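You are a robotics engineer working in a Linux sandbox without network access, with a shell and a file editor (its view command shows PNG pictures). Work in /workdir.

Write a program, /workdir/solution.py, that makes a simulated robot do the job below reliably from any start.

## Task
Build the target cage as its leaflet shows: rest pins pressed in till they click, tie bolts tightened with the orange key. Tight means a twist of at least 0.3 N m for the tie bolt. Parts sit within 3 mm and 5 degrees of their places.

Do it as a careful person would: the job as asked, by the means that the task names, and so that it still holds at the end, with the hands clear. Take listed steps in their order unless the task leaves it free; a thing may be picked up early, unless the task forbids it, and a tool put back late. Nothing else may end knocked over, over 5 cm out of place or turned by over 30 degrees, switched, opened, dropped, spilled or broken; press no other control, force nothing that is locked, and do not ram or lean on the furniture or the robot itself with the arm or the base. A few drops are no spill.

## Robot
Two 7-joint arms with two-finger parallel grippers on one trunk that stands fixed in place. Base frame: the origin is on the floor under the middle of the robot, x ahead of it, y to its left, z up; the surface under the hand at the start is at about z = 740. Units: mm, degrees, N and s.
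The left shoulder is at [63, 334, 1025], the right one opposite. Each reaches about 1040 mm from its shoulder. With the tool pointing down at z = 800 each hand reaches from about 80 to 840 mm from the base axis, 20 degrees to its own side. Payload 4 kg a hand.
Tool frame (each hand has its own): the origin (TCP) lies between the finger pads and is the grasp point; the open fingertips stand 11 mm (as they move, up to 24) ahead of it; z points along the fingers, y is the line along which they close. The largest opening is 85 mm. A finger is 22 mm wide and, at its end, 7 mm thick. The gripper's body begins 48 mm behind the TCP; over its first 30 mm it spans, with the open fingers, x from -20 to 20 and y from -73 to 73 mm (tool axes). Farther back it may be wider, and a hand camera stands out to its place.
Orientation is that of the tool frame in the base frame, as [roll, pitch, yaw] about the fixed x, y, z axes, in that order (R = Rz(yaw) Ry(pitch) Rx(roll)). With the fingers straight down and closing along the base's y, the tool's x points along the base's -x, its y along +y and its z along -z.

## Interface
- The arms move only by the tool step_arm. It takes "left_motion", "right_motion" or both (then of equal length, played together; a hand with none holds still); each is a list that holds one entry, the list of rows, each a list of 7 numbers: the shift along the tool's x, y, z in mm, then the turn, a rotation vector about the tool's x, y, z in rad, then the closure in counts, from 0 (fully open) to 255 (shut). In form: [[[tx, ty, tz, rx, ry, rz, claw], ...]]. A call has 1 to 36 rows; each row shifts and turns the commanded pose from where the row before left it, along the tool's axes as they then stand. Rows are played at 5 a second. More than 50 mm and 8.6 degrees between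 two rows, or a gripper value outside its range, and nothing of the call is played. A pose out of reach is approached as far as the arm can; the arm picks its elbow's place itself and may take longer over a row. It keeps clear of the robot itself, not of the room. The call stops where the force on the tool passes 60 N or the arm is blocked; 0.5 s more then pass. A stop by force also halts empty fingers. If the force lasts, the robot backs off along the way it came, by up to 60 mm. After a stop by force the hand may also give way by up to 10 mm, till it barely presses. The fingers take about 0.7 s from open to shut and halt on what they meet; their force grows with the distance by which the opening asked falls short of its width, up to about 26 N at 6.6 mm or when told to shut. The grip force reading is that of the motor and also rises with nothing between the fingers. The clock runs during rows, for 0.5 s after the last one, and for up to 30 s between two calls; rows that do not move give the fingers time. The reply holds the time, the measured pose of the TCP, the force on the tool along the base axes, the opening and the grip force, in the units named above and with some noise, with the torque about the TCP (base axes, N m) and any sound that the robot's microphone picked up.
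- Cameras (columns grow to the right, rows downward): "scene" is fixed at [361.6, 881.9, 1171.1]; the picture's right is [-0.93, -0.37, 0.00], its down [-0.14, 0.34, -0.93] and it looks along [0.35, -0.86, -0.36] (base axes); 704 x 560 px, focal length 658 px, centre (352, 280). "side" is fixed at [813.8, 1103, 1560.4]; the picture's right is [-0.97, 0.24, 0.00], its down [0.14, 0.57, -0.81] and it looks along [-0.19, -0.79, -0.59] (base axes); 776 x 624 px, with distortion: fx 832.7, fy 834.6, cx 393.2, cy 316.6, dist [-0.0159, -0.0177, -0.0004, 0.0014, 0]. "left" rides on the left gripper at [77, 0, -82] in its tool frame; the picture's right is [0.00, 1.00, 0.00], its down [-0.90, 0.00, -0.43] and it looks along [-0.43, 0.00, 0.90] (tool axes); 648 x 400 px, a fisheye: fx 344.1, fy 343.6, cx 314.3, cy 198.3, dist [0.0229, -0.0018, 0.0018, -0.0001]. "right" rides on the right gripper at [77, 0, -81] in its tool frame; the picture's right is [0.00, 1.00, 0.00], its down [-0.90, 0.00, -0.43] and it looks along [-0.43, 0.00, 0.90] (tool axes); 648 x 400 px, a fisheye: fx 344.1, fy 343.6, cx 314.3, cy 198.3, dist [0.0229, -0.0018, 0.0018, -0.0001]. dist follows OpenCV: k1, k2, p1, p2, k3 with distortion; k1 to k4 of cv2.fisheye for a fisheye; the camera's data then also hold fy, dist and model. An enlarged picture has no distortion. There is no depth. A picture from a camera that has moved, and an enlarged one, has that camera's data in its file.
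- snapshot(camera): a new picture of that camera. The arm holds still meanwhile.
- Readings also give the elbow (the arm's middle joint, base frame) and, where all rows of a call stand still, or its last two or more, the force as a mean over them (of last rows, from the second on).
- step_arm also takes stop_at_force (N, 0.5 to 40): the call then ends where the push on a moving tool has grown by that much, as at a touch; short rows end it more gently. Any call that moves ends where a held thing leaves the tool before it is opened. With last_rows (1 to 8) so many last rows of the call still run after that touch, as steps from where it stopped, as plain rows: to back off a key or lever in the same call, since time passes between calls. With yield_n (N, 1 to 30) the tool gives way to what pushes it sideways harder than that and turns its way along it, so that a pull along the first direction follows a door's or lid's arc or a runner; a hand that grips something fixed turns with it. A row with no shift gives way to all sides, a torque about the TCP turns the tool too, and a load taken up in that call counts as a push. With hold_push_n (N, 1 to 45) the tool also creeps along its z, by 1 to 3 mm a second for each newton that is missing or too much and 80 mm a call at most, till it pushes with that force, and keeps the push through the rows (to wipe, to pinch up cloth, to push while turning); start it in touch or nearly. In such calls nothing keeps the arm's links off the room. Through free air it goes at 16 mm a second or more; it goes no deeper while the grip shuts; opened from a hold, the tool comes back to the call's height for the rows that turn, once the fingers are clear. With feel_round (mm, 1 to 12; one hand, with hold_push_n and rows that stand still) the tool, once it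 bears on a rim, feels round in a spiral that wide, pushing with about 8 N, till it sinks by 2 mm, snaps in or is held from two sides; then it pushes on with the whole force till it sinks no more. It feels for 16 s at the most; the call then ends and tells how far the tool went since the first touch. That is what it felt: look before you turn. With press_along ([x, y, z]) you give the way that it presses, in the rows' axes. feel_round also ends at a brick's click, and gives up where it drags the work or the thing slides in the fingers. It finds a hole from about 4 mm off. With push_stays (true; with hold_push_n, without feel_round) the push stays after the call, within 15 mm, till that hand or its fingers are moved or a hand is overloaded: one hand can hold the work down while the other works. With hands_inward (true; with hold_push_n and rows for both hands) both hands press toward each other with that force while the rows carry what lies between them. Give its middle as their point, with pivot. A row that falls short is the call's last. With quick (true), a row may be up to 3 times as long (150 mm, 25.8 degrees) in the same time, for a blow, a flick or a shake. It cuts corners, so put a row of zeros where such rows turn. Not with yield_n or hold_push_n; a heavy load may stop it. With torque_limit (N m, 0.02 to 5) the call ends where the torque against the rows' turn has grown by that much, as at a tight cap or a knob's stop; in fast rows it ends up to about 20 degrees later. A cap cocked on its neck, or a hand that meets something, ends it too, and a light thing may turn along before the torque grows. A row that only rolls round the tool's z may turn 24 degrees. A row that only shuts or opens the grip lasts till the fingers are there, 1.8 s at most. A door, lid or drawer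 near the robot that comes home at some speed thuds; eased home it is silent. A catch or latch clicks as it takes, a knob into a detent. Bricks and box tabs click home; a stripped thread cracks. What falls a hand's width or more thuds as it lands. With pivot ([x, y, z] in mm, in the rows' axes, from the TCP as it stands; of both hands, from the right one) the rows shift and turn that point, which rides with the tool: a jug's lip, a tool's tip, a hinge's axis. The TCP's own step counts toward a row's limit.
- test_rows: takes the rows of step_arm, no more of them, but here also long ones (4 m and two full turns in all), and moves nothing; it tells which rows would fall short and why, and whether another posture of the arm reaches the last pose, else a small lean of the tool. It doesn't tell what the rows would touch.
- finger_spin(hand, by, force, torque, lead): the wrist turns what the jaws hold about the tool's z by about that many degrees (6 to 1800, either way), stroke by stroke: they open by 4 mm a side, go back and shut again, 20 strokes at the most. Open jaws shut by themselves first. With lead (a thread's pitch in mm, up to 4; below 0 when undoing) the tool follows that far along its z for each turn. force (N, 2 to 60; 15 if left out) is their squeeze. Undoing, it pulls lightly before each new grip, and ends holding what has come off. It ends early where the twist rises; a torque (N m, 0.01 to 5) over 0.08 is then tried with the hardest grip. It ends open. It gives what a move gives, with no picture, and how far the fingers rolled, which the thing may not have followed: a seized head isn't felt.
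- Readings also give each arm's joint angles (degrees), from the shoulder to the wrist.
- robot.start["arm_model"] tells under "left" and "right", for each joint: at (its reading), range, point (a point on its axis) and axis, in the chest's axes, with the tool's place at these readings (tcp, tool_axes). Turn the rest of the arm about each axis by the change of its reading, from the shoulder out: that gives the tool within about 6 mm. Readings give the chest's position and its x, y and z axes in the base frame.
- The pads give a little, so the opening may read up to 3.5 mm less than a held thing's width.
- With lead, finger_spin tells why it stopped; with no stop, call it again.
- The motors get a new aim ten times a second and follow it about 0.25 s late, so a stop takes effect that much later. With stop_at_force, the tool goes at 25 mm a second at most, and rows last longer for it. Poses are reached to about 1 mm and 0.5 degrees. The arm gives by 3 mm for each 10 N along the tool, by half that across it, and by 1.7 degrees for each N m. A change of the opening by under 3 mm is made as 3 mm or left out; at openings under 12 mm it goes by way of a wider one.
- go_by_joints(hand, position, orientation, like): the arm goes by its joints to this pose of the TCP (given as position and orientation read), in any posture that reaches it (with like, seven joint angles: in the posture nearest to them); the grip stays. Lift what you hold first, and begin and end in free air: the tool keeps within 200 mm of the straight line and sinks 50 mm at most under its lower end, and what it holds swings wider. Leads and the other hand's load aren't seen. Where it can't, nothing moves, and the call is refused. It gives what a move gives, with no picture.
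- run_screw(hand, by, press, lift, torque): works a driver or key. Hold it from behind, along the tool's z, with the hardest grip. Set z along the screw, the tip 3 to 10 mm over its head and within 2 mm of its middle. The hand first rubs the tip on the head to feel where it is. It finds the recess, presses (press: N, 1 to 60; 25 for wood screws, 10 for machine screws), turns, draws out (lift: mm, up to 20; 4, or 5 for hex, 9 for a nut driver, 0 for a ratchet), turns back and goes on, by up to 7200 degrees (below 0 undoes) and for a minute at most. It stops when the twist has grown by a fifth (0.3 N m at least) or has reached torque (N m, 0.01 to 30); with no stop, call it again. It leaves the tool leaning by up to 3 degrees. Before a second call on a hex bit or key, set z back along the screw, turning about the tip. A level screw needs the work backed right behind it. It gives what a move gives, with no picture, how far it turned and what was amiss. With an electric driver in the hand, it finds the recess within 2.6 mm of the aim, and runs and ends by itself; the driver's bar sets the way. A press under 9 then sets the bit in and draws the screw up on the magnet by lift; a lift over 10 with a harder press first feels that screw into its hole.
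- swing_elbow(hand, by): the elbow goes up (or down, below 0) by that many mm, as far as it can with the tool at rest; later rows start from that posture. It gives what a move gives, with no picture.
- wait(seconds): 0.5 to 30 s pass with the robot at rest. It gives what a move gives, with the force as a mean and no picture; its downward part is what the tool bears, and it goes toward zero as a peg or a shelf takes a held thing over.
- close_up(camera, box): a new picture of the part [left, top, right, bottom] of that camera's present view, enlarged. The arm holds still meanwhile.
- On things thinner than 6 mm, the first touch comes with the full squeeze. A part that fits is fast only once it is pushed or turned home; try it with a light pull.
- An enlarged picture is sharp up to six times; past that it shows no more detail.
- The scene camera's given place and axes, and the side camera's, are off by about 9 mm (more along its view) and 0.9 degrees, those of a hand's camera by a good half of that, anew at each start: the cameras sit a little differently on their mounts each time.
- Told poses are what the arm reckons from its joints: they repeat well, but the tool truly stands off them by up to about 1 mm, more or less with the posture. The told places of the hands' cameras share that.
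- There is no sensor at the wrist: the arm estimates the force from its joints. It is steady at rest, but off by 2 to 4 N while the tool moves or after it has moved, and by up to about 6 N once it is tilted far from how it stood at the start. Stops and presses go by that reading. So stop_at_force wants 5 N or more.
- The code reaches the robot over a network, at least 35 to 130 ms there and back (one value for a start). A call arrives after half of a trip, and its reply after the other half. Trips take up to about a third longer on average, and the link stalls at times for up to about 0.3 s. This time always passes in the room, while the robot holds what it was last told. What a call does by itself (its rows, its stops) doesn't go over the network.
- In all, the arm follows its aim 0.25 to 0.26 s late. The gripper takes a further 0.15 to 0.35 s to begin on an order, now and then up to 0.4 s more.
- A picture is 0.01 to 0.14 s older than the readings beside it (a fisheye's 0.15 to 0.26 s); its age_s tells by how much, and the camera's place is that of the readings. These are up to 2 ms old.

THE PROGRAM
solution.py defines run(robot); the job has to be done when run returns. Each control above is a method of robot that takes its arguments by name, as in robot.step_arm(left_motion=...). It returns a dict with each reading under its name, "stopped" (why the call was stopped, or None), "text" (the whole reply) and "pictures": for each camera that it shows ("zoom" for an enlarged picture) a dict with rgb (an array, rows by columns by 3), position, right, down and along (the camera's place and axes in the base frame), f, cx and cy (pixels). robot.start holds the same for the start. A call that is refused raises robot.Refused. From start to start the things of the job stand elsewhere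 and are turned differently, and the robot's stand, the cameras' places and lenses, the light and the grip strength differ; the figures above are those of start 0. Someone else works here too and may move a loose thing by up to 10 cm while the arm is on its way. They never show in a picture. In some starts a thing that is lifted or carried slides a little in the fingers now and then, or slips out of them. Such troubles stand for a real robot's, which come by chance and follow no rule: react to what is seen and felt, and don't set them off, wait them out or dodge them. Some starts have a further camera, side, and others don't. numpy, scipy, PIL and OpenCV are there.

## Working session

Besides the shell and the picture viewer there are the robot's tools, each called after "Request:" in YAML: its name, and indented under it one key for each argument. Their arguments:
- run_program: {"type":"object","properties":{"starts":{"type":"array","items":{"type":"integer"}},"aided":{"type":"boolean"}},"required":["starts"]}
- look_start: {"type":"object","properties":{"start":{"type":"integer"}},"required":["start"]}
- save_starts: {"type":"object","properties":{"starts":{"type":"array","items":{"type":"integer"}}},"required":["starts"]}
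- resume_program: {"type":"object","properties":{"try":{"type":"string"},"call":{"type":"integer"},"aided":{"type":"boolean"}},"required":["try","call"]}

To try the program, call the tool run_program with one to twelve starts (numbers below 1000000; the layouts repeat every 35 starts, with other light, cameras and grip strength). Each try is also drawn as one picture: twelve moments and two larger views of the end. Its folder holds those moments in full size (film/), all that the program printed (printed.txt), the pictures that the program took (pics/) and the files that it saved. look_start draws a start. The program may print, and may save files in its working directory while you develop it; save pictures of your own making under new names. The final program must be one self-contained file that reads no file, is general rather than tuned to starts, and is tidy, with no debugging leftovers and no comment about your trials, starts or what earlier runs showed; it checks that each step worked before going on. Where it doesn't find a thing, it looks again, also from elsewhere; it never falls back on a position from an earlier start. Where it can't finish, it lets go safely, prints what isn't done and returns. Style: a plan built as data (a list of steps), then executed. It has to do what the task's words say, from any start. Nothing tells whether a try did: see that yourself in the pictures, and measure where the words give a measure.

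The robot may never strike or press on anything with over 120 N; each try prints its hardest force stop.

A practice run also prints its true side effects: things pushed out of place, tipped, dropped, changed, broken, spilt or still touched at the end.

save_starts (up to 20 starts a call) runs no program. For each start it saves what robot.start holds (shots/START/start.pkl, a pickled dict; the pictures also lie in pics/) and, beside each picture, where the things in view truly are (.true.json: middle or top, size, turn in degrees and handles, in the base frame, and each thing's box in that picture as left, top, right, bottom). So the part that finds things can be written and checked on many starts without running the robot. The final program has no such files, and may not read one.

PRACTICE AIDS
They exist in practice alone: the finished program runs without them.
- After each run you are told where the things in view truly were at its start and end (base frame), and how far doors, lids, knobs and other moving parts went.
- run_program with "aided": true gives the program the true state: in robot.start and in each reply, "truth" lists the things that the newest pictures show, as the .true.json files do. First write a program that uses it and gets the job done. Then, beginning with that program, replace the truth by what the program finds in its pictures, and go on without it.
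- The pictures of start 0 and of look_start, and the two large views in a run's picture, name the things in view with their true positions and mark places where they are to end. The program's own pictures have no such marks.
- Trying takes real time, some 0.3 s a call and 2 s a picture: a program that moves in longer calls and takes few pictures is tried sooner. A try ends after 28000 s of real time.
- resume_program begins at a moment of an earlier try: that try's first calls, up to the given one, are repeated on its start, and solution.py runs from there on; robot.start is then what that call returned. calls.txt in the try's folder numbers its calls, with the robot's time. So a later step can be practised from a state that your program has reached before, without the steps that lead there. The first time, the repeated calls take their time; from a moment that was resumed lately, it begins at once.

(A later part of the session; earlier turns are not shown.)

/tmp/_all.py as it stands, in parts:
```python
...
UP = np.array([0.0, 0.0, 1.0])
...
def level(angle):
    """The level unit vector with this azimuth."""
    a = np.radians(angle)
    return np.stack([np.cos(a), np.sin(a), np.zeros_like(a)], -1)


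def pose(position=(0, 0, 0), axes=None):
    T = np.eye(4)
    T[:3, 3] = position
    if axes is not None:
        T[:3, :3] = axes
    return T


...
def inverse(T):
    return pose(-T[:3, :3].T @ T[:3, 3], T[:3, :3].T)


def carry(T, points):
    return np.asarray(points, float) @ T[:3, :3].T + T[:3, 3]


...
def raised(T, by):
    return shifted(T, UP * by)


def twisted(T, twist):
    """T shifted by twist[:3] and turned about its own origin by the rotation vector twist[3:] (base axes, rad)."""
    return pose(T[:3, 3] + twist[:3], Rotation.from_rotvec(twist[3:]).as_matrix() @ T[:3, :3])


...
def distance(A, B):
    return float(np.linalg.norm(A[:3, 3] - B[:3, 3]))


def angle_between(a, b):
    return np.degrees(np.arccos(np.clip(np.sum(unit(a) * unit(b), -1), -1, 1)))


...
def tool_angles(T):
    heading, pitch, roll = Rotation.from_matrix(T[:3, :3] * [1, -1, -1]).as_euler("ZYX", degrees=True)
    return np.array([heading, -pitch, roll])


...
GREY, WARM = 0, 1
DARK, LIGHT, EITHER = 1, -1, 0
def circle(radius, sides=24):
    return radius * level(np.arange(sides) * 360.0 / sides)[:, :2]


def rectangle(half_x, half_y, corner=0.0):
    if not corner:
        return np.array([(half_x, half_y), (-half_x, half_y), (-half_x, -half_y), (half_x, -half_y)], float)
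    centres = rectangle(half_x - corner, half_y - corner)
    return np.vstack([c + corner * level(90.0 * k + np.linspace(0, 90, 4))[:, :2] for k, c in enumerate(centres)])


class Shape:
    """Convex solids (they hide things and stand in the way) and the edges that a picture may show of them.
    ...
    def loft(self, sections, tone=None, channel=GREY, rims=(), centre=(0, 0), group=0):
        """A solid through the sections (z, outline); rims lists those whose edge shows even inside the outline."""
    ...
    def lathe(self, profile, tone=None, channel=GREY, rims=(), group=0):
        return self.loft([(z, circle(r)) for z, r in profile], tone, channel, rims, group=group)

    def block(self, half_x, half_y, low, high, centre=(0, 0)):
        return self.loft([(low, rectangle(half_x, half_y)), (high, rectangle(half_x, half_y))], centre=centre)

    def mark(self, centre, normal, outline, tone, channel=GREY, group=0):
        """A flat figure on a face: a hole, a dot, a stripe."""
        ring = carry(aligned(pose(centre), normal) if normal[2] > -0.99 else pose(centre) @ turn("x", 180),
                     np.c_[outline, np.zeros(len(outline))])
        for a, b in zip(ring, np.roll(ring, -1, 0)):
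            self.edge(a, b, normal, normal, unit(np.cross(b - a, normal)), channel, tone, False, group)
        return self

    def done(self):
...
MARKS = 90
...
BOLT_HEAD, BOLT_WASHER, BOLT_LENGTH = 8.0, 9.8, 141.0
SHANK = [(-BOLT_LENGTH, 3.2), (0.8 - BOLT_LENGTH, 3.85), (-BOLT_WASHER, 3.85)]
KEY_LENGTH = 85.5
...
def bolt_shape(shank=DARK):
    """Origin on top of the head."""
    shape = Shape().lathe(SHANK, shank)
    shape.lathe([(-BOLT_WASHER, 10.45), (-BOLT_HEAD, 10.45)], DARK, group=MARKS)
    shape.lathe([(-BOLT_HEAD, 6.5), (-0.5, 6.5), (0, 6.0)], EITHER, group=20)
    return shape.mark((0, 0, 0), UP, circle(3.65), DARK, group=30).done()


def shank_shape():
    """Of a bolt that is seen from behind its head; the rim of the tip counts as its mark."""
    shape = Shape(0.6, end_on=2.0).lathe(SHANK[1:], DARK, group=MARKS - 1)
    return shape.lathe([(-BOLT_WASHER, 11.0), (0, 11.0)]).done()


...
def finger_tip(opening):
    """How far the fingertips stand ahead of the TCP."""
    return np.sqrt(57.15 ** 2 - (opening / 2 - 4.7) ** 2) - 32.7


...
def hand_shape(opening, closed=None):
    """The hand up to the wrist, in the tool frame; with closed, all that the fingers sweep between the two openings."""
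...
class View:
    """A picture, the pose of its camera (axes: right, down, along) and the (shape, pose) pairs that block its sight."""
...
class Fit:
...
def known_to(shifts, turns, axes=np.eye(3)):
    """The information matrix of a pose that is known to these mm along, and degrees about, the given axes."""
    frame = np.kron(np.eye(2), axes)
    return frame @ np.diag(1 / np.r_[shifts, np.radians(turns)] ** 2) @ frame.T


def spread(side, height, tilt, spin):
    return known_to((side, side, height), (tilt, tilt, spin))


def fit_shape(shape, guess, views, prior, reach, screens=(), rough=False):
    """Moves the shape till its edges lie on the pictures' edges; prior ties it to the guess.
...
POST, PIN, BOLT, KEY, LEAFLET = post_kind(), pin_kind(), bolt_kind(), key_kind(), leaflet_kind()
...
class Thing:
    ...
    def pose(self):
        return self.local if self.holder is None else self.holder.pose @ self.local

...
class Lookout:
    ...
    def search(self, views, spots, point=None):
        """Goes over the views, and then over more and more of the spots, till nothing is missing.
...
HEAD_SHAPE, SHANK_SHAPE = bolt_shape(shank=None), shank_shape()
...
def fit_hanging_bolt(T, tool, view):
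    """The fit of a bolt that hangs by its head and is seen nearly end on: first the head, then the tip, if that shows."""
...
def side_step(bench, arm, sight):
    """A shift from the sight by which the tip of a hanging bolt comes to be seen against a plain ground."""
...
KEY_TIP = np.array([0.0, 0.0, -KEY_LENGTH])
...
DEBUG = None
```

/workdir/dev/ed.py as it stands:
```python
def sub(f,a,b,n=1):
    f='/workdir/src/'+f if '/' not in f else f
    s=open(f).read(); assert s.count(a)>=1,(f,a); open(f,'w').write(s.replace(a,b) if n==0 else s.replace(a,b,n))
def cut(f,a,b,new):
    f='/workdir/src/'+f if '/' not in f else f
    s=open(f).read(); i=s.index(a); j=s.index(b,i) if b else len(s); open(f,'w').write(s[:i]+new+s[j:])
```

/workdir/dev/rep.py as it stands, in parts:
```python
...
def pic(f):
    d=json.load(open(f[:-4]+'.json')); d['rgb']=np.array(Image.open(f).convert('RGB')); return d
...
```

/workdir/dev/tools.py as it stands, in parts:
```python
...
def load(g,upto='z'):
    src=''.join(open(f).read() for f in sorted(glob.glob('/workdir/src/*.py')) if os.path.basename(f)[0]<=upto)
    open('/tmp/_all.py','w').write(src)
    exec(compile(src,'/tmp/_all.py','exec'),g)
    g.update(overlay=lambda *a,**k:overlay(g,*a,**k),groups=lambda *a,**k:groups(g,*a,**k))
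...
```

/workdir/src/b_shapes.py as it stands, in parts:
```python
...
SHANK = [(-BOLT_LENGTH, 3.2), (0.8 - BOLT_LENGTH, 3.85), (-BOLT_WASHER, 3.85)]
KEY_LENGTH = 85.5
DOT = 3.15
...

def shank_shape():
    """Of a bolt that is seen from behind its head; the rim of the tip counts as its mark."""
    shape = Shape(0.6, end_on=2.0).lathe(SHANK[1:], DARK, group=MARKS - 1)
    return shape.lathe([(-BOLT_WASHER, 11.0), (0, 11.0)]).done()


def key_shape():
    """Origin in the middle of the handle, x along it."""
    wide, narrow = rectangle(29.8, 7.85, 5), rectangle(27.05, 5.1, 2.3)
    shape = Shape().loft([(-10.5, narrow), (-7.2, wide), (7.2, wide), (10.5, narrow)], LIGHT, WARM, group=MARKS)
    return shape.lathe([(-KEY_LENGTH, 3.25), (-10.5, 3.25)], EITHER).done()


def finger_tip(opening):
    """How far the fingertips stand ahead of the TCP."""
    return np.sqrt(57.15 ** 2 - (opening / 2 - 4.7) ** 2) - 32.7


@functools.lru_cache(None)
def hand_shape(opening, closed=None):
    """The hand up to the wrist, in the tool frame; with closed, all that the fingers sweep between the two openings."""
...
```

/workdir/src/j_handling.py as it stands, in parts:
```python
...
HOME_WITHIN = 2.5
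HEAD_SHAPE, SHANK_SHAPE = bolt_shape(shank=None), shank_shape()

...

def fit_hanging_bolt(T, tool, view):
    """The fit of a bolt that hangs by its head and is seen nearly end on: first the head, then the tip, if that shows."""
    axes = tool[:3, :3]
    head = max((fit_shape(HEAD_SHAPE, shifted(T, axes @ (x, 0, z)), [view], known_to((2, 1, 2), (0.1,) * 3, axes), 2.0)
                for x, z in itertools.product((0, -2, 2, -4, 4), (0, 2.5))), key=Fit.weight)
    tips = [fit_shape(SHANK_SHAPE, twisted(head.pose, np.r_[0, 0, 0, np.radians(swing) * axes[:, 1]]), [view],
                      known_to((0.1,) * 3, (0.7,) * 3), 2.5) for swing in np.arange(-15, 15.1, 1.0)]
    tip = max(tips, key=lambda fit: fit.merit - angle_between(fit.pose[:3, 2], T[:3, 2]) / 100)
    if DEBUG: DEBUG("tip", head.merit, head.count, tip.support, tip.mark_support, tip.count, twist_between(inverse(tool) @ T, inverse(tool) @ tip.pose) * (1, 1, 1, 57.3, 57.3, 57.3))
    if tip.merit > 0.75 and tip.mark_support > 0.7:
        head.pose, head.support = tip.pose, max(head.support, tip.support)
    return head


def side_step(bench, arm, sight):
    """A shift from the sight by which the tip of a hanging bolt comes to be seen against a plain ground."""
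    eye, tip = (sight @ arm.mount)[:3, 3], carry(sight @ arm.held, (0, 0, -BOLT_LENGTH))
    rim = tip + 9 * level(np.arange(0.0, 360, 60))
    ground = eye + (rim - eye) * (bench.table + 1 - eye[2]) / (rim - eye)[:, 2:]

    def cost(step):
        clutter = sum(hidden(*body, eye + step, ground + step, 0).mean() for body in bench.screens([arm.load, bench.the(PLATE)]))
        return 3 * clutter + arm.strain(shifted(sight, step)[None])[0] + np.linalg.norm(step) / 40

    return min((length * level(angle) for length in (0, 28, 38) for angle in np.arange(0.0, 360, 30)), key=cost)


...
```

View /workdir/v/a.png

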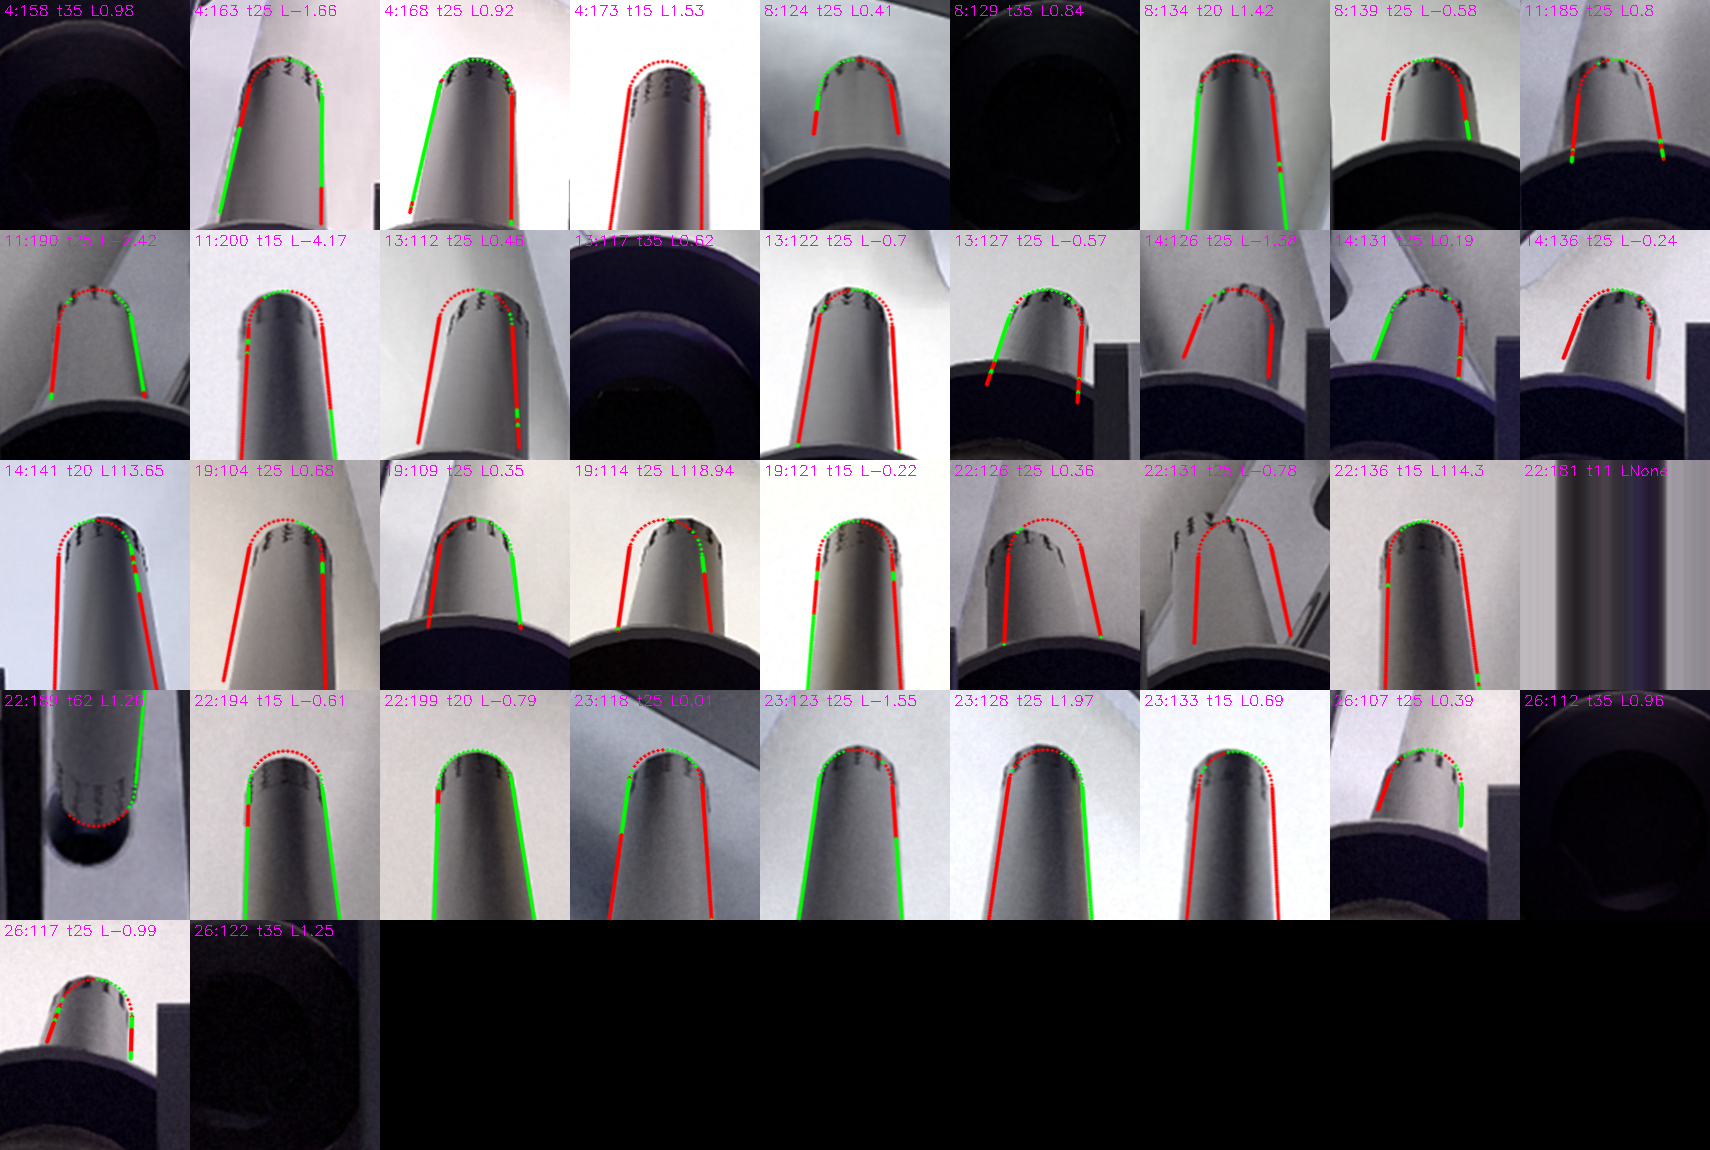

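```bash
cd /workdir/dev; cat > p.py <<'E'
from ed import *
cut('b_shapes','def shank_shape():','def finger_tip(','''def shank_shape():
    """Of a bolt that is seen from behind its head; the rim of the tip counts as its mark."""
    shape = Shape(0.6, 0.6, end_on=2.0).lathe([(0.8 - BOLT_LENGTH, 4.0), (-BOLT_LENGTH / 2, 3.9)], DARK, group=MARKS - 1)
    return shape.lathe(SHANK[1:]).lathe([(-BOLT_WASHER, 11.0), (0, 11.0)]).done()


def key_shape(shaft=EITHER):
    """Origin in the middle of the handle, x along it."""
    wide, narrow = rectangle(30, 8, 5), rectangle(27, 5, 2)
    shape = Shape().loft([(-10, narrow), (-7, wide), (7, wide), (10, narrow)], LIGHT, WARM, group=MARKS)
    return shape.loft([(-KEY_LENGTH, circle(3.46, 6)), (-10, circle(3.46, 6))], shaft).done()


def shaft_shape():
    """Of the key as the hand's camera sees it; the rim of the tip counts as its mark."""
    shape = Shape(0.6).loft([(-KEY_LENGTH, circle(3.46, 6)), (12 - KEY_LENGTH, circle(3.46, 6))], EITHER, group=MARKS - 1)
    return shape.block(31, 8, -8, 10).done()


''')
sub('b_shapes','KEY_LENGTH = 85.5','KEY_LENGTH = 85.7')
cut('j_handling','def fit_hanging_bolt(','def side_step(','''def fit_hanging(kind, T, tool, view):
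    """The fit of a bolt or the key that hangs by its head and may have sunk or swung; the tip tells how far it has swung."""
    head_shape, stem_shape = HEADS_AND_STEMS[kind]

    def fit_head(T, reach):
        return fit_shape(head_shape, T, [view], spread(0.6 if kind is BOLT else 2.0, 1.0, 0.1, 0.1), reach)

    def fit_stem(T, swing):
        T = twisted(T, np.r_[0, 0, 0, np.radians(swing) * tool[:3, 1]])
        return fit_shape(stem_shape, T, [view], known_to((0.05,) * 3, (1, 0.5, 0.3), tool[:3, :3]), 2.0)

    head = max((fit_head(raised(T, -sunk), 2.0) for sunk in (0, 4, 8)), key=lambda fit: fit.merit - distance(fit.pose, T) / 25)
    stems = [fit_stem(head.pose, swing) for swing in np.arange(-12, 12.1, 0.8)]
    stem = max(stems, key=lambda fit: fit.support + fit.mark_support - angle_between(fit.pose[:3, 2], T[:3, 2]) / 40)
    if DEBUG: DEBUG("tip", head.merit, head.count, stem.support, stem.mark_support, stem.count)
    if stem.support > 0.75 and stem.mark_support > 0.65 and stem.count > 12:
        for _ in range(6 if kind is KEY else 0):
            head = fit_head(stem.pose, 1.5)
            stem = fit_stem(head.pose, 0)
        head.pose, head.support = stem.pose, max(head.support, stem.support)
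    return head


''')
sub('j_handling','HEAD_SHAPE, SHANK_SHAPE = bolt_shape(shank=None), shank_shape()','HEADS_AND_STEMS = {BOLT: (bolt_shape(shank=None), shank_shape()), KEY: (key_shape(shaft=None), shaft_shape())}')
E
cat ed.py; python3 p.py; cat > t59.py <<'E'
from rep import *
import rep,pickle,re
last=[None]
def D(*a): last[0]=a
rep.DEBUG=D
which=sys.argv[1]; ims=[]
if which=='b':
    for name,n,T,cam,tool,f,op,low,tw,first in pickle.load(open('/tmp/bolts.pkl','rb')):
        if first: H0=twisted(inverse(tool)@T,-tw*(1,1,1,1/57.3,1/57.3,1/57.3)); H=H0
        if op<10: continue
        p=pic(f); v=View(p,cam,[(hand_shape(round(op)),tool)]); v.rgb=p['rgb']
        fit=fit_hanging(BOLT,tool@H,tool,v); H=inverse(tool)@fit.pose
        hd=level(tool_angles(tool)[0]); ax=np.array([hd,np.cross(UP,hd),UP]); t=(0,0,-BOLT_LENGTH)
        print(name[9:],n,'*'*first,'t%.0f'%tool_angles(tool)[1],np.round(last[0][1:],2),'head',ax@(fit.pose-tool@H0)[:3,3],'tip',ax@(carry(fit.pose,t)-carry(tool@H0,t)),'old',(ax@(carry(T,t)-carry(fit.pose,t))).round(1),low)
else:
    prev=None
    for name,n,T,cam,tool,f,op in pickle.load(open('/tmp/keys.pkl','rb')):
        if name!=prev: H=inverse(tool)@T; c=0
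        prev=name; log=open(f'/workdir/runs/{name}/log.txt').read(); m=re.search(r'\|v%d\] lower 26.0 (2\S+)'%(n+1),log)
        s=re.search(r'\|v%d\] screw .*?turned: (\S+)'%(n+1),log)
        if m:
            c+=1
            if c>1: continue
        p=pic(f); v=View(p,cam,[(hand_shape(round(op)),tool)]); v.rgb=p['rgb']
        fit=fit_hanging(KEY,tool@H,tool,v); H=inverse(tool)@fit.pose; old=carry(inverse(tool)@T,(0,0,-85.5))
        print(name[9:],n,np.round(last[0][1:],2),'mid',H[:3,3].round(1),'tip',carry(H,KEY_TIP).round(1),'old',old.round(1),m and 'touch %.1f'%(old[2]+float(m.group(1))-26) or '',s and 'turned '+s.group(1) or '')
E
python3 t59.py b
```

```text
def sub(f,a,b,n=1):
    f='/workdir/src/'+f if '/' not in f else f
    s=open(f).read(); assert s.count(a)>=1,(f,a); open(f,'w').write(s.replace(a,b) if n==0 else s.replace(a,b,n))
def cut(f,a,b,new):
    f='/workdir/src/'+f if '/' not in f else f
    s=open(f).read(); i=s.index(a); j=s.index(b,i) if b else len(s); open(f,'w').write(s[:i]+new+s[j:])Traceback (most recent call last):
  File "/workdir/dev/p.py", line 2, in <module>
    cut('b_shapes','def shank_shape():','def finger_tip(','''def shank_shape():
    ~~~^^^^^^^^^^^^^^^^^^^^^^^^^^^^^^^^^^^^^^^^^^^^^^^^^^^^^^^^^^^^^^^^^^^^^^^^
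        """Of a bolt that is seen from behind its head; the rim of the tip counts as its mark."""
        ^^^^^^^^^^^^^^^^^^^^^^^^^^^^^^^^^^^^^^^^^^^^^^^^^^^^^^^^^^^^^^^^^^^^^^^^^^^^^^^^^^^^^^^^^
    ...<16 lines>...
    
    
    ''')
    ^^^^
  File "/workdir/dev/ed.py", line 6, in cut
    s=open(f).read(); i=s.index(a); j=s.index(b,i) if b else len(s); open(f,'w').write(s[:i]+new+s[j:])
      ~~~~^^^
FileNotFoundError: [Errno 2] No such file or directory: '/workdir/src/b_shapes'
Traceback (most recent call last):
  File "/workdir/dev/t59.py", line 12, in <module>
    fit=fit_hanging(BOLT,tool@H,tool,v); H=inverse(tool)@fit.pose
        ^^^^^^^^^^^
NameError: name 'fit_hanging' is not defined. Did you mean: 'fit_hanging_bolt'?
```

```bash
cd /workdir/dev; sed -i "s#f='/workdir/src/'+f if '/' not in f else f#f='/workdir/src/'+f.removesuffix('.py')+'.py' if '/' not in f else f#" ed.py; python3 p.py; python3 t59.py b
```

```text
4 158 * t35 [ 0.54 34.    0.    0.    0.  ] head [-0.03 -0.13  0.01] tip [-0.04 -0.13  0.01] old [-0.1 -0.8  0.5] 0.98
4 163 * t25 [  0.76  39.     0.99   0.92 256.  ] head [-0.1  -0.25 -0.06] tip [ 0.18  0.21 -0.06] old [-0.1 -0.1 -2.8] -1.66
4 168 * t25 [  0.76  45.     1.     1.   258.  ] head [-0.08 -0.35 -0.08] tip [ 0.05 -0.23 -0.08] old [ 0.4 -0.  -0.2] 0.92
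4 173 * t15 [  0.83  46.     0.97   0.74 252.  ] head [ 0.05 -0.42 -0.11] tip [-1.56 -0.57 -0.1 ] old [0.7 0.  0.2] 1.53
8 124 * t25 [  0.73  39.     0.75   1.   121.  ] head [-0.39 -0.02  0.14] tip [-0.4  -0.03  0.14] old [-0.2 -0.2 -0.4] 0.41
8 129 * t35 [ 0.85 48.    0.28  0.05 13.  ] head [ 0.04 -0.19  0.21] tip [ 0.03 -0.19  0.21] old [ 0.  -0.  -0.4] 0.84
8 134 * t20 [  0.76  40.     1.     1.   259.  ] head [ 0.15 -0.2  -0.11] tip [ 0.51 -0.1  -0.11] old [0.3 0.1 0.6] 1.42
8 139 * t25 [  0.52  31.     1.     1.   164.  ] head [ 0.16 -0.22 -0.06] tip [ 0.18 -1.01 -0.06] old [-0.2  0.8 -1.4] -0.58
11 185 * t25 [  0.72  38.     0.86   0.91 171.  ] head [ 0.14 -0.24 -4.03] tip [ 0.38  1.25 -4.01] old [ 1.  -1.5  4.2] 0.8
11 190 * t25 [ 0.8  42.    0.82  0.82  9.  ] head [ 0.08 -0.29 -0.2 ] tip [ 0.08 -0.29 -0.2 ] old [-1.2 -0.1 -4. ] -2.42
11 200 * t15 [  0.88  52.     1.     1.   259.  ] head [-0.   -0.28  0.02] tip [-0.19  0.7   0.02] old [-2.3 -1.1 -4.4] -4.17
11 202  t15 [  0.83  54.     1.     1.   260.  ] head [-0.5  -0.54  0.63] tip [-2.98 -1.78  0.66] old [-0.3  1.2 -5.5] -4.37
11 204  t15 [  0.67  37.     1.     1.   260.  ] head [-1.01 -0.59  1.24] tip [-3.03 -2.26  1.26] old [-1.6  1.7 -6.5] -4.24
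11 206  t15 [  0.8  45.    1.    1.  260. ] head [-0.84 -0.44  0.84] tip [-6.64 -1.38  0.95] old [ 2.6  0.8 -6.2] 113.81
11 208  t15 [  0.56  38.     1.     1.   260.  ] head [-0.82 -0.39  0.85] tip [-3.07 -1.81  0.89] old [-1.9  1.4 -8.5] -4.85
11 210  t15 [  0.84  43.     1.     1.   260.  ] head [-0.84 -0.42  0.78] tip [-5.05 -2.12  0.84] old [ 0.5  1.8 -7.8] -6.49
11 212  t15 [  0.63  37.     1.     1.   260.  ] head [-1.04 -0.4   1.19] tip [-3.73 -1.99  1.23] old [-1.1  1.5 -7.5] -4.84
11 214  t15 [  0.83  42.     1.     1.   260.  ] head [-1.17 -0.43  1.12] tip [-7.04 -2.46  1.27] old [ 2.   2.1 -7.8] 121.22
11 216  t15 [  0.88  45.     1.     1.   260.  ] head [-1.15 -0.43  1.09] tip [-7.32 -2.26  1.25] old [ 2.8  1.8 -6.5] 122.46
11 218  t15 [  0.89  46.     1.     1.   260.  ] head [-1.19 -0.43  0.99] tip [-9.32 -1.86  1.2 ] old [ 4.9  1.4 -6. ] 114.16
13 112 * t25 [  0.84  49.     1.     1.   257.  ] head [-0.07  0.09 -0.08] tip [-0.15 -1.4  -0.07] old [ 0.1  0.2 -0.9] 0.46
13 117 * t35 [ 0.91 54.    0.    0.    0.  ] head [-0.14  0.18  0.28] tip [-0.14  0.18  0.28] old [-0.  -0.  -0.3] 0.62
13 122 * t25 [  0.79  44.     1.     1.   257.  ] head [ 0.35  0.15 -0.28] tip [ 0.21  0.73 -0.28] old [-0.2 -0.6 -1.3] -0.7
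13 127 * t25 [  0.51  29.     0.96   1.   138.  ] head [ 0.54  0.09 -4.25] tip [-0.53 -0.21 -4.25] old [ 0.4 -0.   2.8] -0.57
14 126 * t25 [ 0.89 52.    1.    1.    8.  ] head [-0.21 -0.26 -0.12] tip [-0.2  -0.26 -0.12] old [-0.3 -0.  -1.2] -1.38
14 131 * t25 [ 0.84 48.    1.    1.    8.  ] head [ 0.25 -0.17 -0.26] tip [ 0.25 -0.17 -0.26] old [ 0.2 -0.1  0.6] 0.19
14 136 * t25 [  0.8  43.    1.    1.  174. ] head [-0.26 -0.17 -0.08] tip [-0.22 -0.66 -0.08] old [-0.1  0.5 -0.2] -0.24
14 141 * t20 [  0.82  47.     1.     1.   259.  ] head [-0.08 -0.11  0.23] tip [ 0.28 -0.94  0.23] old [-2.1  0.7 -4.7] 113.65
14 143  t20 [  0.82  47.     1.     1.   259.  ] head [-0.08 -0.12  0.36] tip [ 0.46 -1.34  0.37] old [-2.7  1.2 -6.2] -2.53
19 104 * t25 [  0.76  46.     1.     1.   259.  ] head [-0.18 -0.41  0.05] tip [-0.28 -0.81  0.05] old [ 0.1  0.3 -0.1] 0.68
19 109 * t25 [  0.44  30.     1.     0.95 207.  ] head [ 0.45 -0.08 -0.27] tip [ 0.4   0.42 -0.27] old [0.5 0.  0.2] 0.35
19 114 * t25 [  0.73  38.     1.     1.   215.  ] head [ 0.43  0.25 -0.17] tip [ 0.35 -1.83 -0.15] old [0.2 2.2 0.3] 118.94
19 116  t25 [  0.81  42.     1.     1.   214.  ] head [ 0.52  0.42 -0.11] tip [ 0.3  -1.7  -0.11] old [0.4 2.1 0.8] 1.06
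19 121 * t15 [  0.68  38.     1.     1.   260.  ] head [-0.12  0.22  0.13] tip [ 0.13 -0.55  0.13] old [ 0.1  0.  -0.6] -0.22
22 126 * t25 [  0.8   41.     0.88   1.   187.  ] head [ 0.31  0.21 -0.41] tip [-1.26  2.09 -0.39] old [ 0.2 -0.1 -0.1] 0.36
22 131 * t25 [ 0.79 44.    1.    1.    8.  ] head [-0.17  0.27 -0.15] tip [-0.16  0.27 -0.15] old [-0.2  0.  -0.9] -0.78
22 136 * t15 [  0.76  42.     1.     1.   259.  ] head [-0.18  0.02  0.3 ] tip [-0.18  0.62  0.3 ] old [-2.7 -0.5 -4.8] 114.3
22 138  t15 [  0.83  45.     1.     1.   259.  ] head [-0.16  0.2   0.37] tip [-0.49  0.81  0.37] old [-3.  -0.8 -6.4] -5.41
22 140  t15 [  0.8  41.    1.    1.  259. ] head [-0.56  0.14  0.69] tip [-4.03 -1.06  0.73] old [ 0.1  1.1 -6.6] -4.88
22 142  t15 [  0.83  42.     1.     1.   260.  ] head [-0.6   0.16  0.86] tip [-3.81 -2.05  0.92] old [-0.7  1.9 -7.6] 112.47
22 144  t15 [  0.87  45.     1.     1.   259.  ] head [-0.67  0.19  0.81] tip [-5.8  -1.78  0.9 ] old [ 1.5  1.7 -7. ] 112.94
22 146  t15 [  0.84  43.     1.     1.   259.  ] head [-0.64  0.2   0.79] tip [-6.93 -1.51  0.94] old [ 2.5  1.5 -7.2] 113.07
22 148  t15 [  0.77  39.     1.     1.   259.  ] head [-0.64  0.23  0.76] tip [-8.32 -1.35  0.97] old [ 3.9  1.3 -7.2] 112.9
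22 150  t15 [  0.88  44.     1.     1.   259.  ] head [-0.6   0.2   0.83] tip [-8.53 -1.29  1.06] old [ 4.1  1.3 -7.2] 121.94
22 152  t15 [  0.77  39.     1.     1.   259.  ] head [-0.61  0.2   0.79] tip [-10.15  -1.07   1.18] old [ 4.8  1.1 -9.6] 119.59
22 154  t15 [  0.77  39.     1.     1.   259.  ] head [-0.61  0.19  0.69] tip [-11.27  -0.95   1.1 ] old [ 6.1  1.  -9.1] 110.97
22 156  t15 [  0.98  52.     1.     1.   259.  ] head [-0.52  0.2   0.74] tip [-10.35  -0.47   1.07] old [ 5.4  0.5 -8.7] 18.5
22 158  t15 [  0.95  52.     1.     1.   259.  ] head [-0.54  0.18  0.81] tip [-10.41  -0.25   1.15] old [ 5.5  0.2 -8.6] 18.51
22 160  t15 [  0.91  50.     1.     1.   259.  ] head [-0.54  0.17  0.78] tip [-10.74   0.21   1.13] old [  4.7  -0.3 -11. ] 15.88
22 162  t15 [  0.91  50.     1.     1.   259.  ] head [-0.58  0.13  0.75] tip [-12.41   1.1    1.31] old [  6.8  -1.2 -10.2] 17.2
22 164  t15 [  0.96  51.     1.     1.   259.  ] head [-0.52  0.15  0.71] tip [-12.45   1.22   1.25] old [ 7.2 -1.2 -9.6] 17.92
22 166  t15 [  0.94  51.     1.     1.   259.  ] head [-0.55  0.15  0.65] tip [-13.84   2.14   1.31] old [ 8.6 -2.2 -9.5] 17.83
22 168  t15 [  0.96  52.     1.     1.   259.  ] head [-0.58  0.17  0.56] tip [-15.22   2.78   1.31] old [  8.8  -2.9 -11.9] 15.45
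22 170  t15 [  0.96  52.     1.     1.   259.  ] head [-0.6   0.13  0.48] tip [-16.42   2.86   1.37] old [ 10.4  -3.  -11.2] 15.97
22 172  t15 [  0.98  53.     1.     1.   258.  ] head [-0.64  0.11  0.44] tip [-17.83   3.01   1.49] old [ 12.1  -3.1 -10.8] 16.21
22 174  t15 [  0.95  55.     1.     1.   258.  ] head [-0.66  0.14  0.33] tip [-19.09   3.35   1.55] old [ 13.4  -3.4 -10.6] 16.12
22 194 * t15 [  0.77  40.     1.     1.   259.  ] head [0.08 0.12 0.05] tip [-0.98  0.09  0.06] old [ 0.4  0.2 -1.2] -0.61
22 199 * t20 [  0.86  51.     1.     1.   259.  ] head [-0.24  0.12  0.12] tip [-0.23 -0.05  0.12] old [ 0.  -0.2 -1.2] -0.79
23 118 * t25 [ 0.88 48.    1.    1.    8.  ] head [-0.1   0.12 -0.09] tip [-0.1   0.12 -0.09] old [-0.4  0.2 -1.3] 0.01
23 123 * t25 [  0.88  52.     1.     1.   259.  ] head [-0.02  0.2  -0.21] tip [ 0.27 -0.31 -0.2 ] old [-0.1  0.2 -2.3] -1.55
23 128 * t25 [  0.94  58.     1.     1.   259.  ] head [ 0.13  0.24 -0.18] tip [ 0.41  0.42 -0.18] old [-0.  -0.1  1. ] 1.97
23 133 * t15 [  0.83  46.     1.     1.   260.  ] head [-0.02  0.25  0.25] tip [0.1  0.69 0.25] old [ 0.1 -0.1 -0.5] 0.69
26 107 * t25 [  0.86  46.     1.     1.   147.  ] head [-0.12  0.02  0.17] tip [-0.1   0.38  0.17] old [-0.  -0.4  0.1] 0.39
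26 112 * t35 [ 0.88 52.    0.    0.    0.  ] head [0.07 0.02 0.33] tip [0.07 0.02 0.33] old [0.  0.  0.4] 0.96
26 117 * t25 [  0.79  40.     1.     1.   145.  ] head [ 0.22  0.07 -0.06] tip [ 0.25  0.55 -0.06] old [-0.2 -0.7 -1.7] -0.99
26 122 * t35 [  0.93  57.     0.68   0.77 152.  ] head [-0.01 -0.08  0.31] tip [-0.01 -0.08  0.31] old [-0.  -0.   0.6] 1.25
```

```bash
cd /workdir/dev; cat > p.py <<'E'
from ed import *
sub('j_handling','''    head = max((fit_head(raised(T, -sunk), 2.0) for sunk in (0, 4, 8)), key=lambda fit: fit.merit - distance(fit.pose, T) / 25)
''','''    head = max((fit_head(raised(T, -sunk), 2.0) for sunk in ((0, 4, 8) if kind is KEY else (0,))), key=Fit.weight)
''')
sub('j_handling','''key=lambda fit: fit.support + fit.mark_support - angle_between(fit.pose[:3, 2], T[:3, 2]) / 40)''','''key=lambda fit: (fit.support + fit.mark_support) * (fit.count > 14) - angle_between(fit.pose[:3, 2], T[:3, 2]) / 40)''')
sub('j_handling','stem.count > 12:','stem.count > 14:')
E
python3 p.py; python3 t59.py k | awk 'NR%2==0 || /touch/' | cut -c1-150
```

```text
4 184 [ 0.91 84.    0.81  0.5  52.  ] mid [0.5 0.7 5.3] tip [ 1.   0.6 91. ] old [ 1.   0.5 91.4]  turned 424.0
4 188 [ 0.86 79.    0.53  0.47 39.  ] mid [0.2 0.6 5.5] tip [-0.1  0.3 91.2] old [ 1.1  0.3 90.9]  turned 451.0
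4 192 [ 0.84 77.    0.87  0.73 61.  ] mid [0.5 0.6 5.3] tip [-0.1  1.1 91. ] old [ 1.7  0.7 90.8]  
4 196 [ 0.89 82.    0.86  0.72 62.  ] mid [0.5 0.7 5. ] tip [-0.   0.3 90.7] old [ 1.8  0.8 90.3]  turned 433.0
4 200 [ 0.87 80.    0.9   0.77 63.  ] mid [0.4 0.7 5. ] tip [-0.4  0.4 90.7] old [ 2.2  0.8 90. ]  turned 381.0
4 204 [ 0.74 68.    0.91  0.8  64.  ] mid [0.3 0.5 5.1] tip [-0.4  1.  90.8] old [ 2.9  0.8 89.9]  
4 206 [ 0.86 79.    0.89  0.75 64.  ] mid [0.1 0.7 5.2] tip [-0.5  0.9 90.9] old [ 3.5  0.9 89.7] touch 91.4 
8 148 [ 1.   72.    0.83  1.   48.  ] mid [-0.7  0.2  5.2] tip [-0.1  0.9 90.9] old [ 0.2  0.5 90.5]  turned 411.0
8 152 [ 0.94 74.    0.77  1.   43.  ] mid [-0.6  0.2  5.4] tip [-0.5  0.5 91.1] old [ 1.1  0.8 90.3]  
8 156 [ 0.96 81.    0.8   0.64 43.  ] mid [-0.8  0.3  8.3] tip [-0.6  0.6 94. ] old [ 2.1  0.6 93.1]  turned 505.0
8 160 [ 0.96 80.    0.86  0.83 43.  ] mid [-0.4  0.2  7.6] tip [-1.   0.2 93.3] old [ 2.2  0.6 92.6]  turned 5.0
8 164 [ 1.   83.    0.94  0.75 45.  ] mid [-0.5  0.2 10.5] tip [-0.7  0.2 96.2] old [ 0.1  0.5 96.1]  turned 644.0
8 168 [ 0.99 82.    0.87  0.83 40.  ] mid [-0.8  0.2 11.3] tip [-1.   0.1 97. ] old [-0.   0.4 95.9]  
8 172 [ 0.99 82.    0.93  0.92 43.  ] mid [-0.7  0.2 11.2] tip [-1.   0.1 96.9] old [ 1.3  0.5 95.8]  turned 422.0
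8 176 [ 0.99 82.    1.    1.   46.  ] mid [-0.8  0.3 11.4] tip [-1.1  0.5 97.1] old [ 1.6  0.1 95.8] touch 97.5 
13 138 [ 0.77 58.    0.74  0.78 32.  ] mid [-0.3 -0.1  8.3] tip [-1.  1. 94.] old [ 0.5  0.2 90.9]  turned 624.0
13 142 [ 1.   78.    0.75  0.94 21.  ] mid [ 0.6 -0.   9.1] tip [-0.1  1.1 94.8] old [ 0.4  0.3 94.5]  
13 146 [ 0.97 75.    0.93  0.88 28.  ] mid [ 0.5 -0.   9. ] tip [-0.9  0.3 94.6] old [-0.7  0.4 94.5]  turned 459.0
13 150 [ 0.92 72.    0.93  0.94 27.  ] mid [ 0.6 -0.1  8.9] tip [-1.   0.2 94.6] old [ 0.1 -0.  94.5]  turned 664.0
13 154 [ 0.73 58.    0.94  0.92 15.  ] mid [1.4 0.1 9.6] tip [-1.3  0.1 95.3] old [ 0.8  0.1 95. ]  
13 158 [ 0.96 74.    1.    1.   17.  ] mid [ 0.6  0.  11.3] tip [-2.   0.2 96.9] old [ 1.9 -0.1 95.3]  turned 0.0
13 162 [ 1. 78.  1.  1. 16.] mid [ 0.7  0.1 11.3] tip [-2.1  0.3 96.9] old [ 2.3  0.  95.3] touch 97.5 
14 150 [ 1.   77.    0.62  1.   16.  ] mid [0.9 0.2 7.8] tip [ 1.6 -0.3 93.5] old [ 2.6  0.1 91.4]  turned 445.0
14 154 [ 0.95 73.    0.93  0.88 26.  ] mid [1.1 0.1 7.4] tip [ 2.3  0.2 93.1] old [ 2.9  0.  91.2] touch 68.1 
14 165 [ 0.65 49.    0.81  0.78 26.  ] mid [-0.8  0.2  4.8] tip [-0.9 -0.2 90.5] old [-0.9 -0.2 90.5]  turned 444.0
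14 169 [ 1.   76.    0.77  0.88 23.  ] mid [-0.7  0.3  4.1] tip [-1.6  0.1 89.8] old [-1.6 -0.  90. ]  turned 411.0
14 173 [ 1.   76.    0.95  0.93 21.  ] mid [-0.9  0.1  4.7] tip [-2.6  0.3 90.4] old [-1.3  0.4 90. ]  
14 177 [ 0.84 73.    0.84  0.75 21.  ] mid [-0.8  0.3  4.4] tip [-2.5  0.2 90.1] old [-0.1  0.5 89.6]  turned 654.0
19 130 [ 0.82 76.    0.91  0.83 53.  ] mid [-0.4 -0.6  5.1] tip [-0.6 -0.6 90.8] old [-0.6 -0.6 90.7]  turned 673.0
19 134 [ 0.84 78.    0.97  0.94 56.  ] mid [-0.7 -0.7  5.3] tip [-1.2 -0.8 91. ] old [-0.9 -0.6 90.3]  
19 138 [ 0.8  78.    0.87  0.91 54.  ] mid [-1.  -0.6  6.1] tip [-0.6 -0.4 91.8] old [-0.1 -0.3 90.4]  turned 147.0
19 142 [ 0.82 77.    0.93  0.89 54.  ] mid [-1.  -0.7  6.2] tip [-1.6 -0.6 91.9] old [ 0.  -0.3 90.4]  turned 683.0
19 146 [ 0.77 73.    1.    1.   48.  ] mid [-1.  -0.8  8. ] tip [-3.  -0.4 93.7] old [-1.7 -0.4 90.6]  
19 150 [ 0.88 86.    0.96  0.83 48.  ] mid [-1.3 -0.6  8.2] tip [-3.1 -0.4 93.9] old [-2.7 -0.1 93.5]  turned 560.0
19 154 [ 0.82 79.    0.98  0.92 39.  ] mid [-1.4 -0.6  8.7] tip [-4.7 -0.2 94.3] old [-2.3  0.1 93.3] touch 94.7 
22 210 [ 0.74 61.    0.79  1.   41.  ] mid [-0.4 -0.1  9.8] tip [-0.6 -0.1 95.5] old [ 0.8  0.2 94.5]  turned 535.0
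22 214 [ 0.97 75.    0.87  0.58 45.  ] mid [-0.3 -0.2  9.7] tip [-0.5 -0.2 95.4] old [ 1.4  0.2 94.5]  turned 0.0
22 218 [ 0.98 78.    0.77  0.67 40.  ] mid [-0.3 -0.   9.4] tip [-0.8 -0.1 95.1] old [ 2.4  0.3 94.4]  turned 0.0
22 220 [ 0.99 79.    0.96  0.83 50.  ] mid [-0.7 -0.2 10.1] tip [-1.2 -0.1 95.8] old [ 3.   0.2 94.6] touch 96.2 
23 142 [ 0.93 75.    0.86  0.69 65.  ] mid [-0.1 -0.3  5.2] tip [ 0.5 -0.4 90.9] old [ 0.5 -0.5 90.9]  turned 0.0
23 146 [ 0.89 72.    0.46  0.44 35.  ] mid [-0.2 -0.4  5.4] tip [ 0.4 -0.5 91.1] old [ 1.5 -0.2 90.9]  turned 381.0
23 150 [ 0.86 83.    0.8   0.64 61.  ] mid [ 0.1 -0.4  5.2] tip [ 0.7  0.1 90.9] old [ 2.3  0.2 90.4]  turned 592.0
23 154 [ 0.93 76.    0.82  0.62 59.  ] mid [ 0.6 -0.3  9.6] tip [ 1.2  0.2 95.3] old [ 3.5  0.  94.8]  turned 270.0
23 158 [ 0.93 75.    0.88  0.75 63.  ] mid [ 0.8 -0.3  9.3] tip [ 0.4 -0.5 95. ] old [ 3.5  0.  94.4]  turned 0.0
23 160 [ 0.99 87.    0.91  0.8  64.  ] mid [ 0.2 -0.4 10.2] tip [-0.6  0.4 95.9] old [ 3.9  0.  94.6] touch 96.7 
26 131 [ 0.99 75.    0.79  0.82 22.  ] mid [-0. -0.  6.] tip [ 0.1 -0.3 91.7] old [-0.3 -0.3 92.3]  turned 654.0
26 135 [ 1.   79.    0.87  0.8  20.  ] mid [-0.  -0.1  6. ] tip [-0.6 -0.4 91.7] old [-0.9 -0.4 92.1]  
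26 146 [ 0.74 56.    0.73  0.9  38.  ] mid [-0.7 -0.1  5.6] tip [-1.2 -0.5 91.3] old [ 5.6  0.1 89.6]  
26 148 [ 0.74 56.    1.    1.   52.  ] mid [-1.5 -0.1  5.5] tip [ 1.3  0.2 91.2] old [ 6.   0.  89.6] touch 91.4 
```

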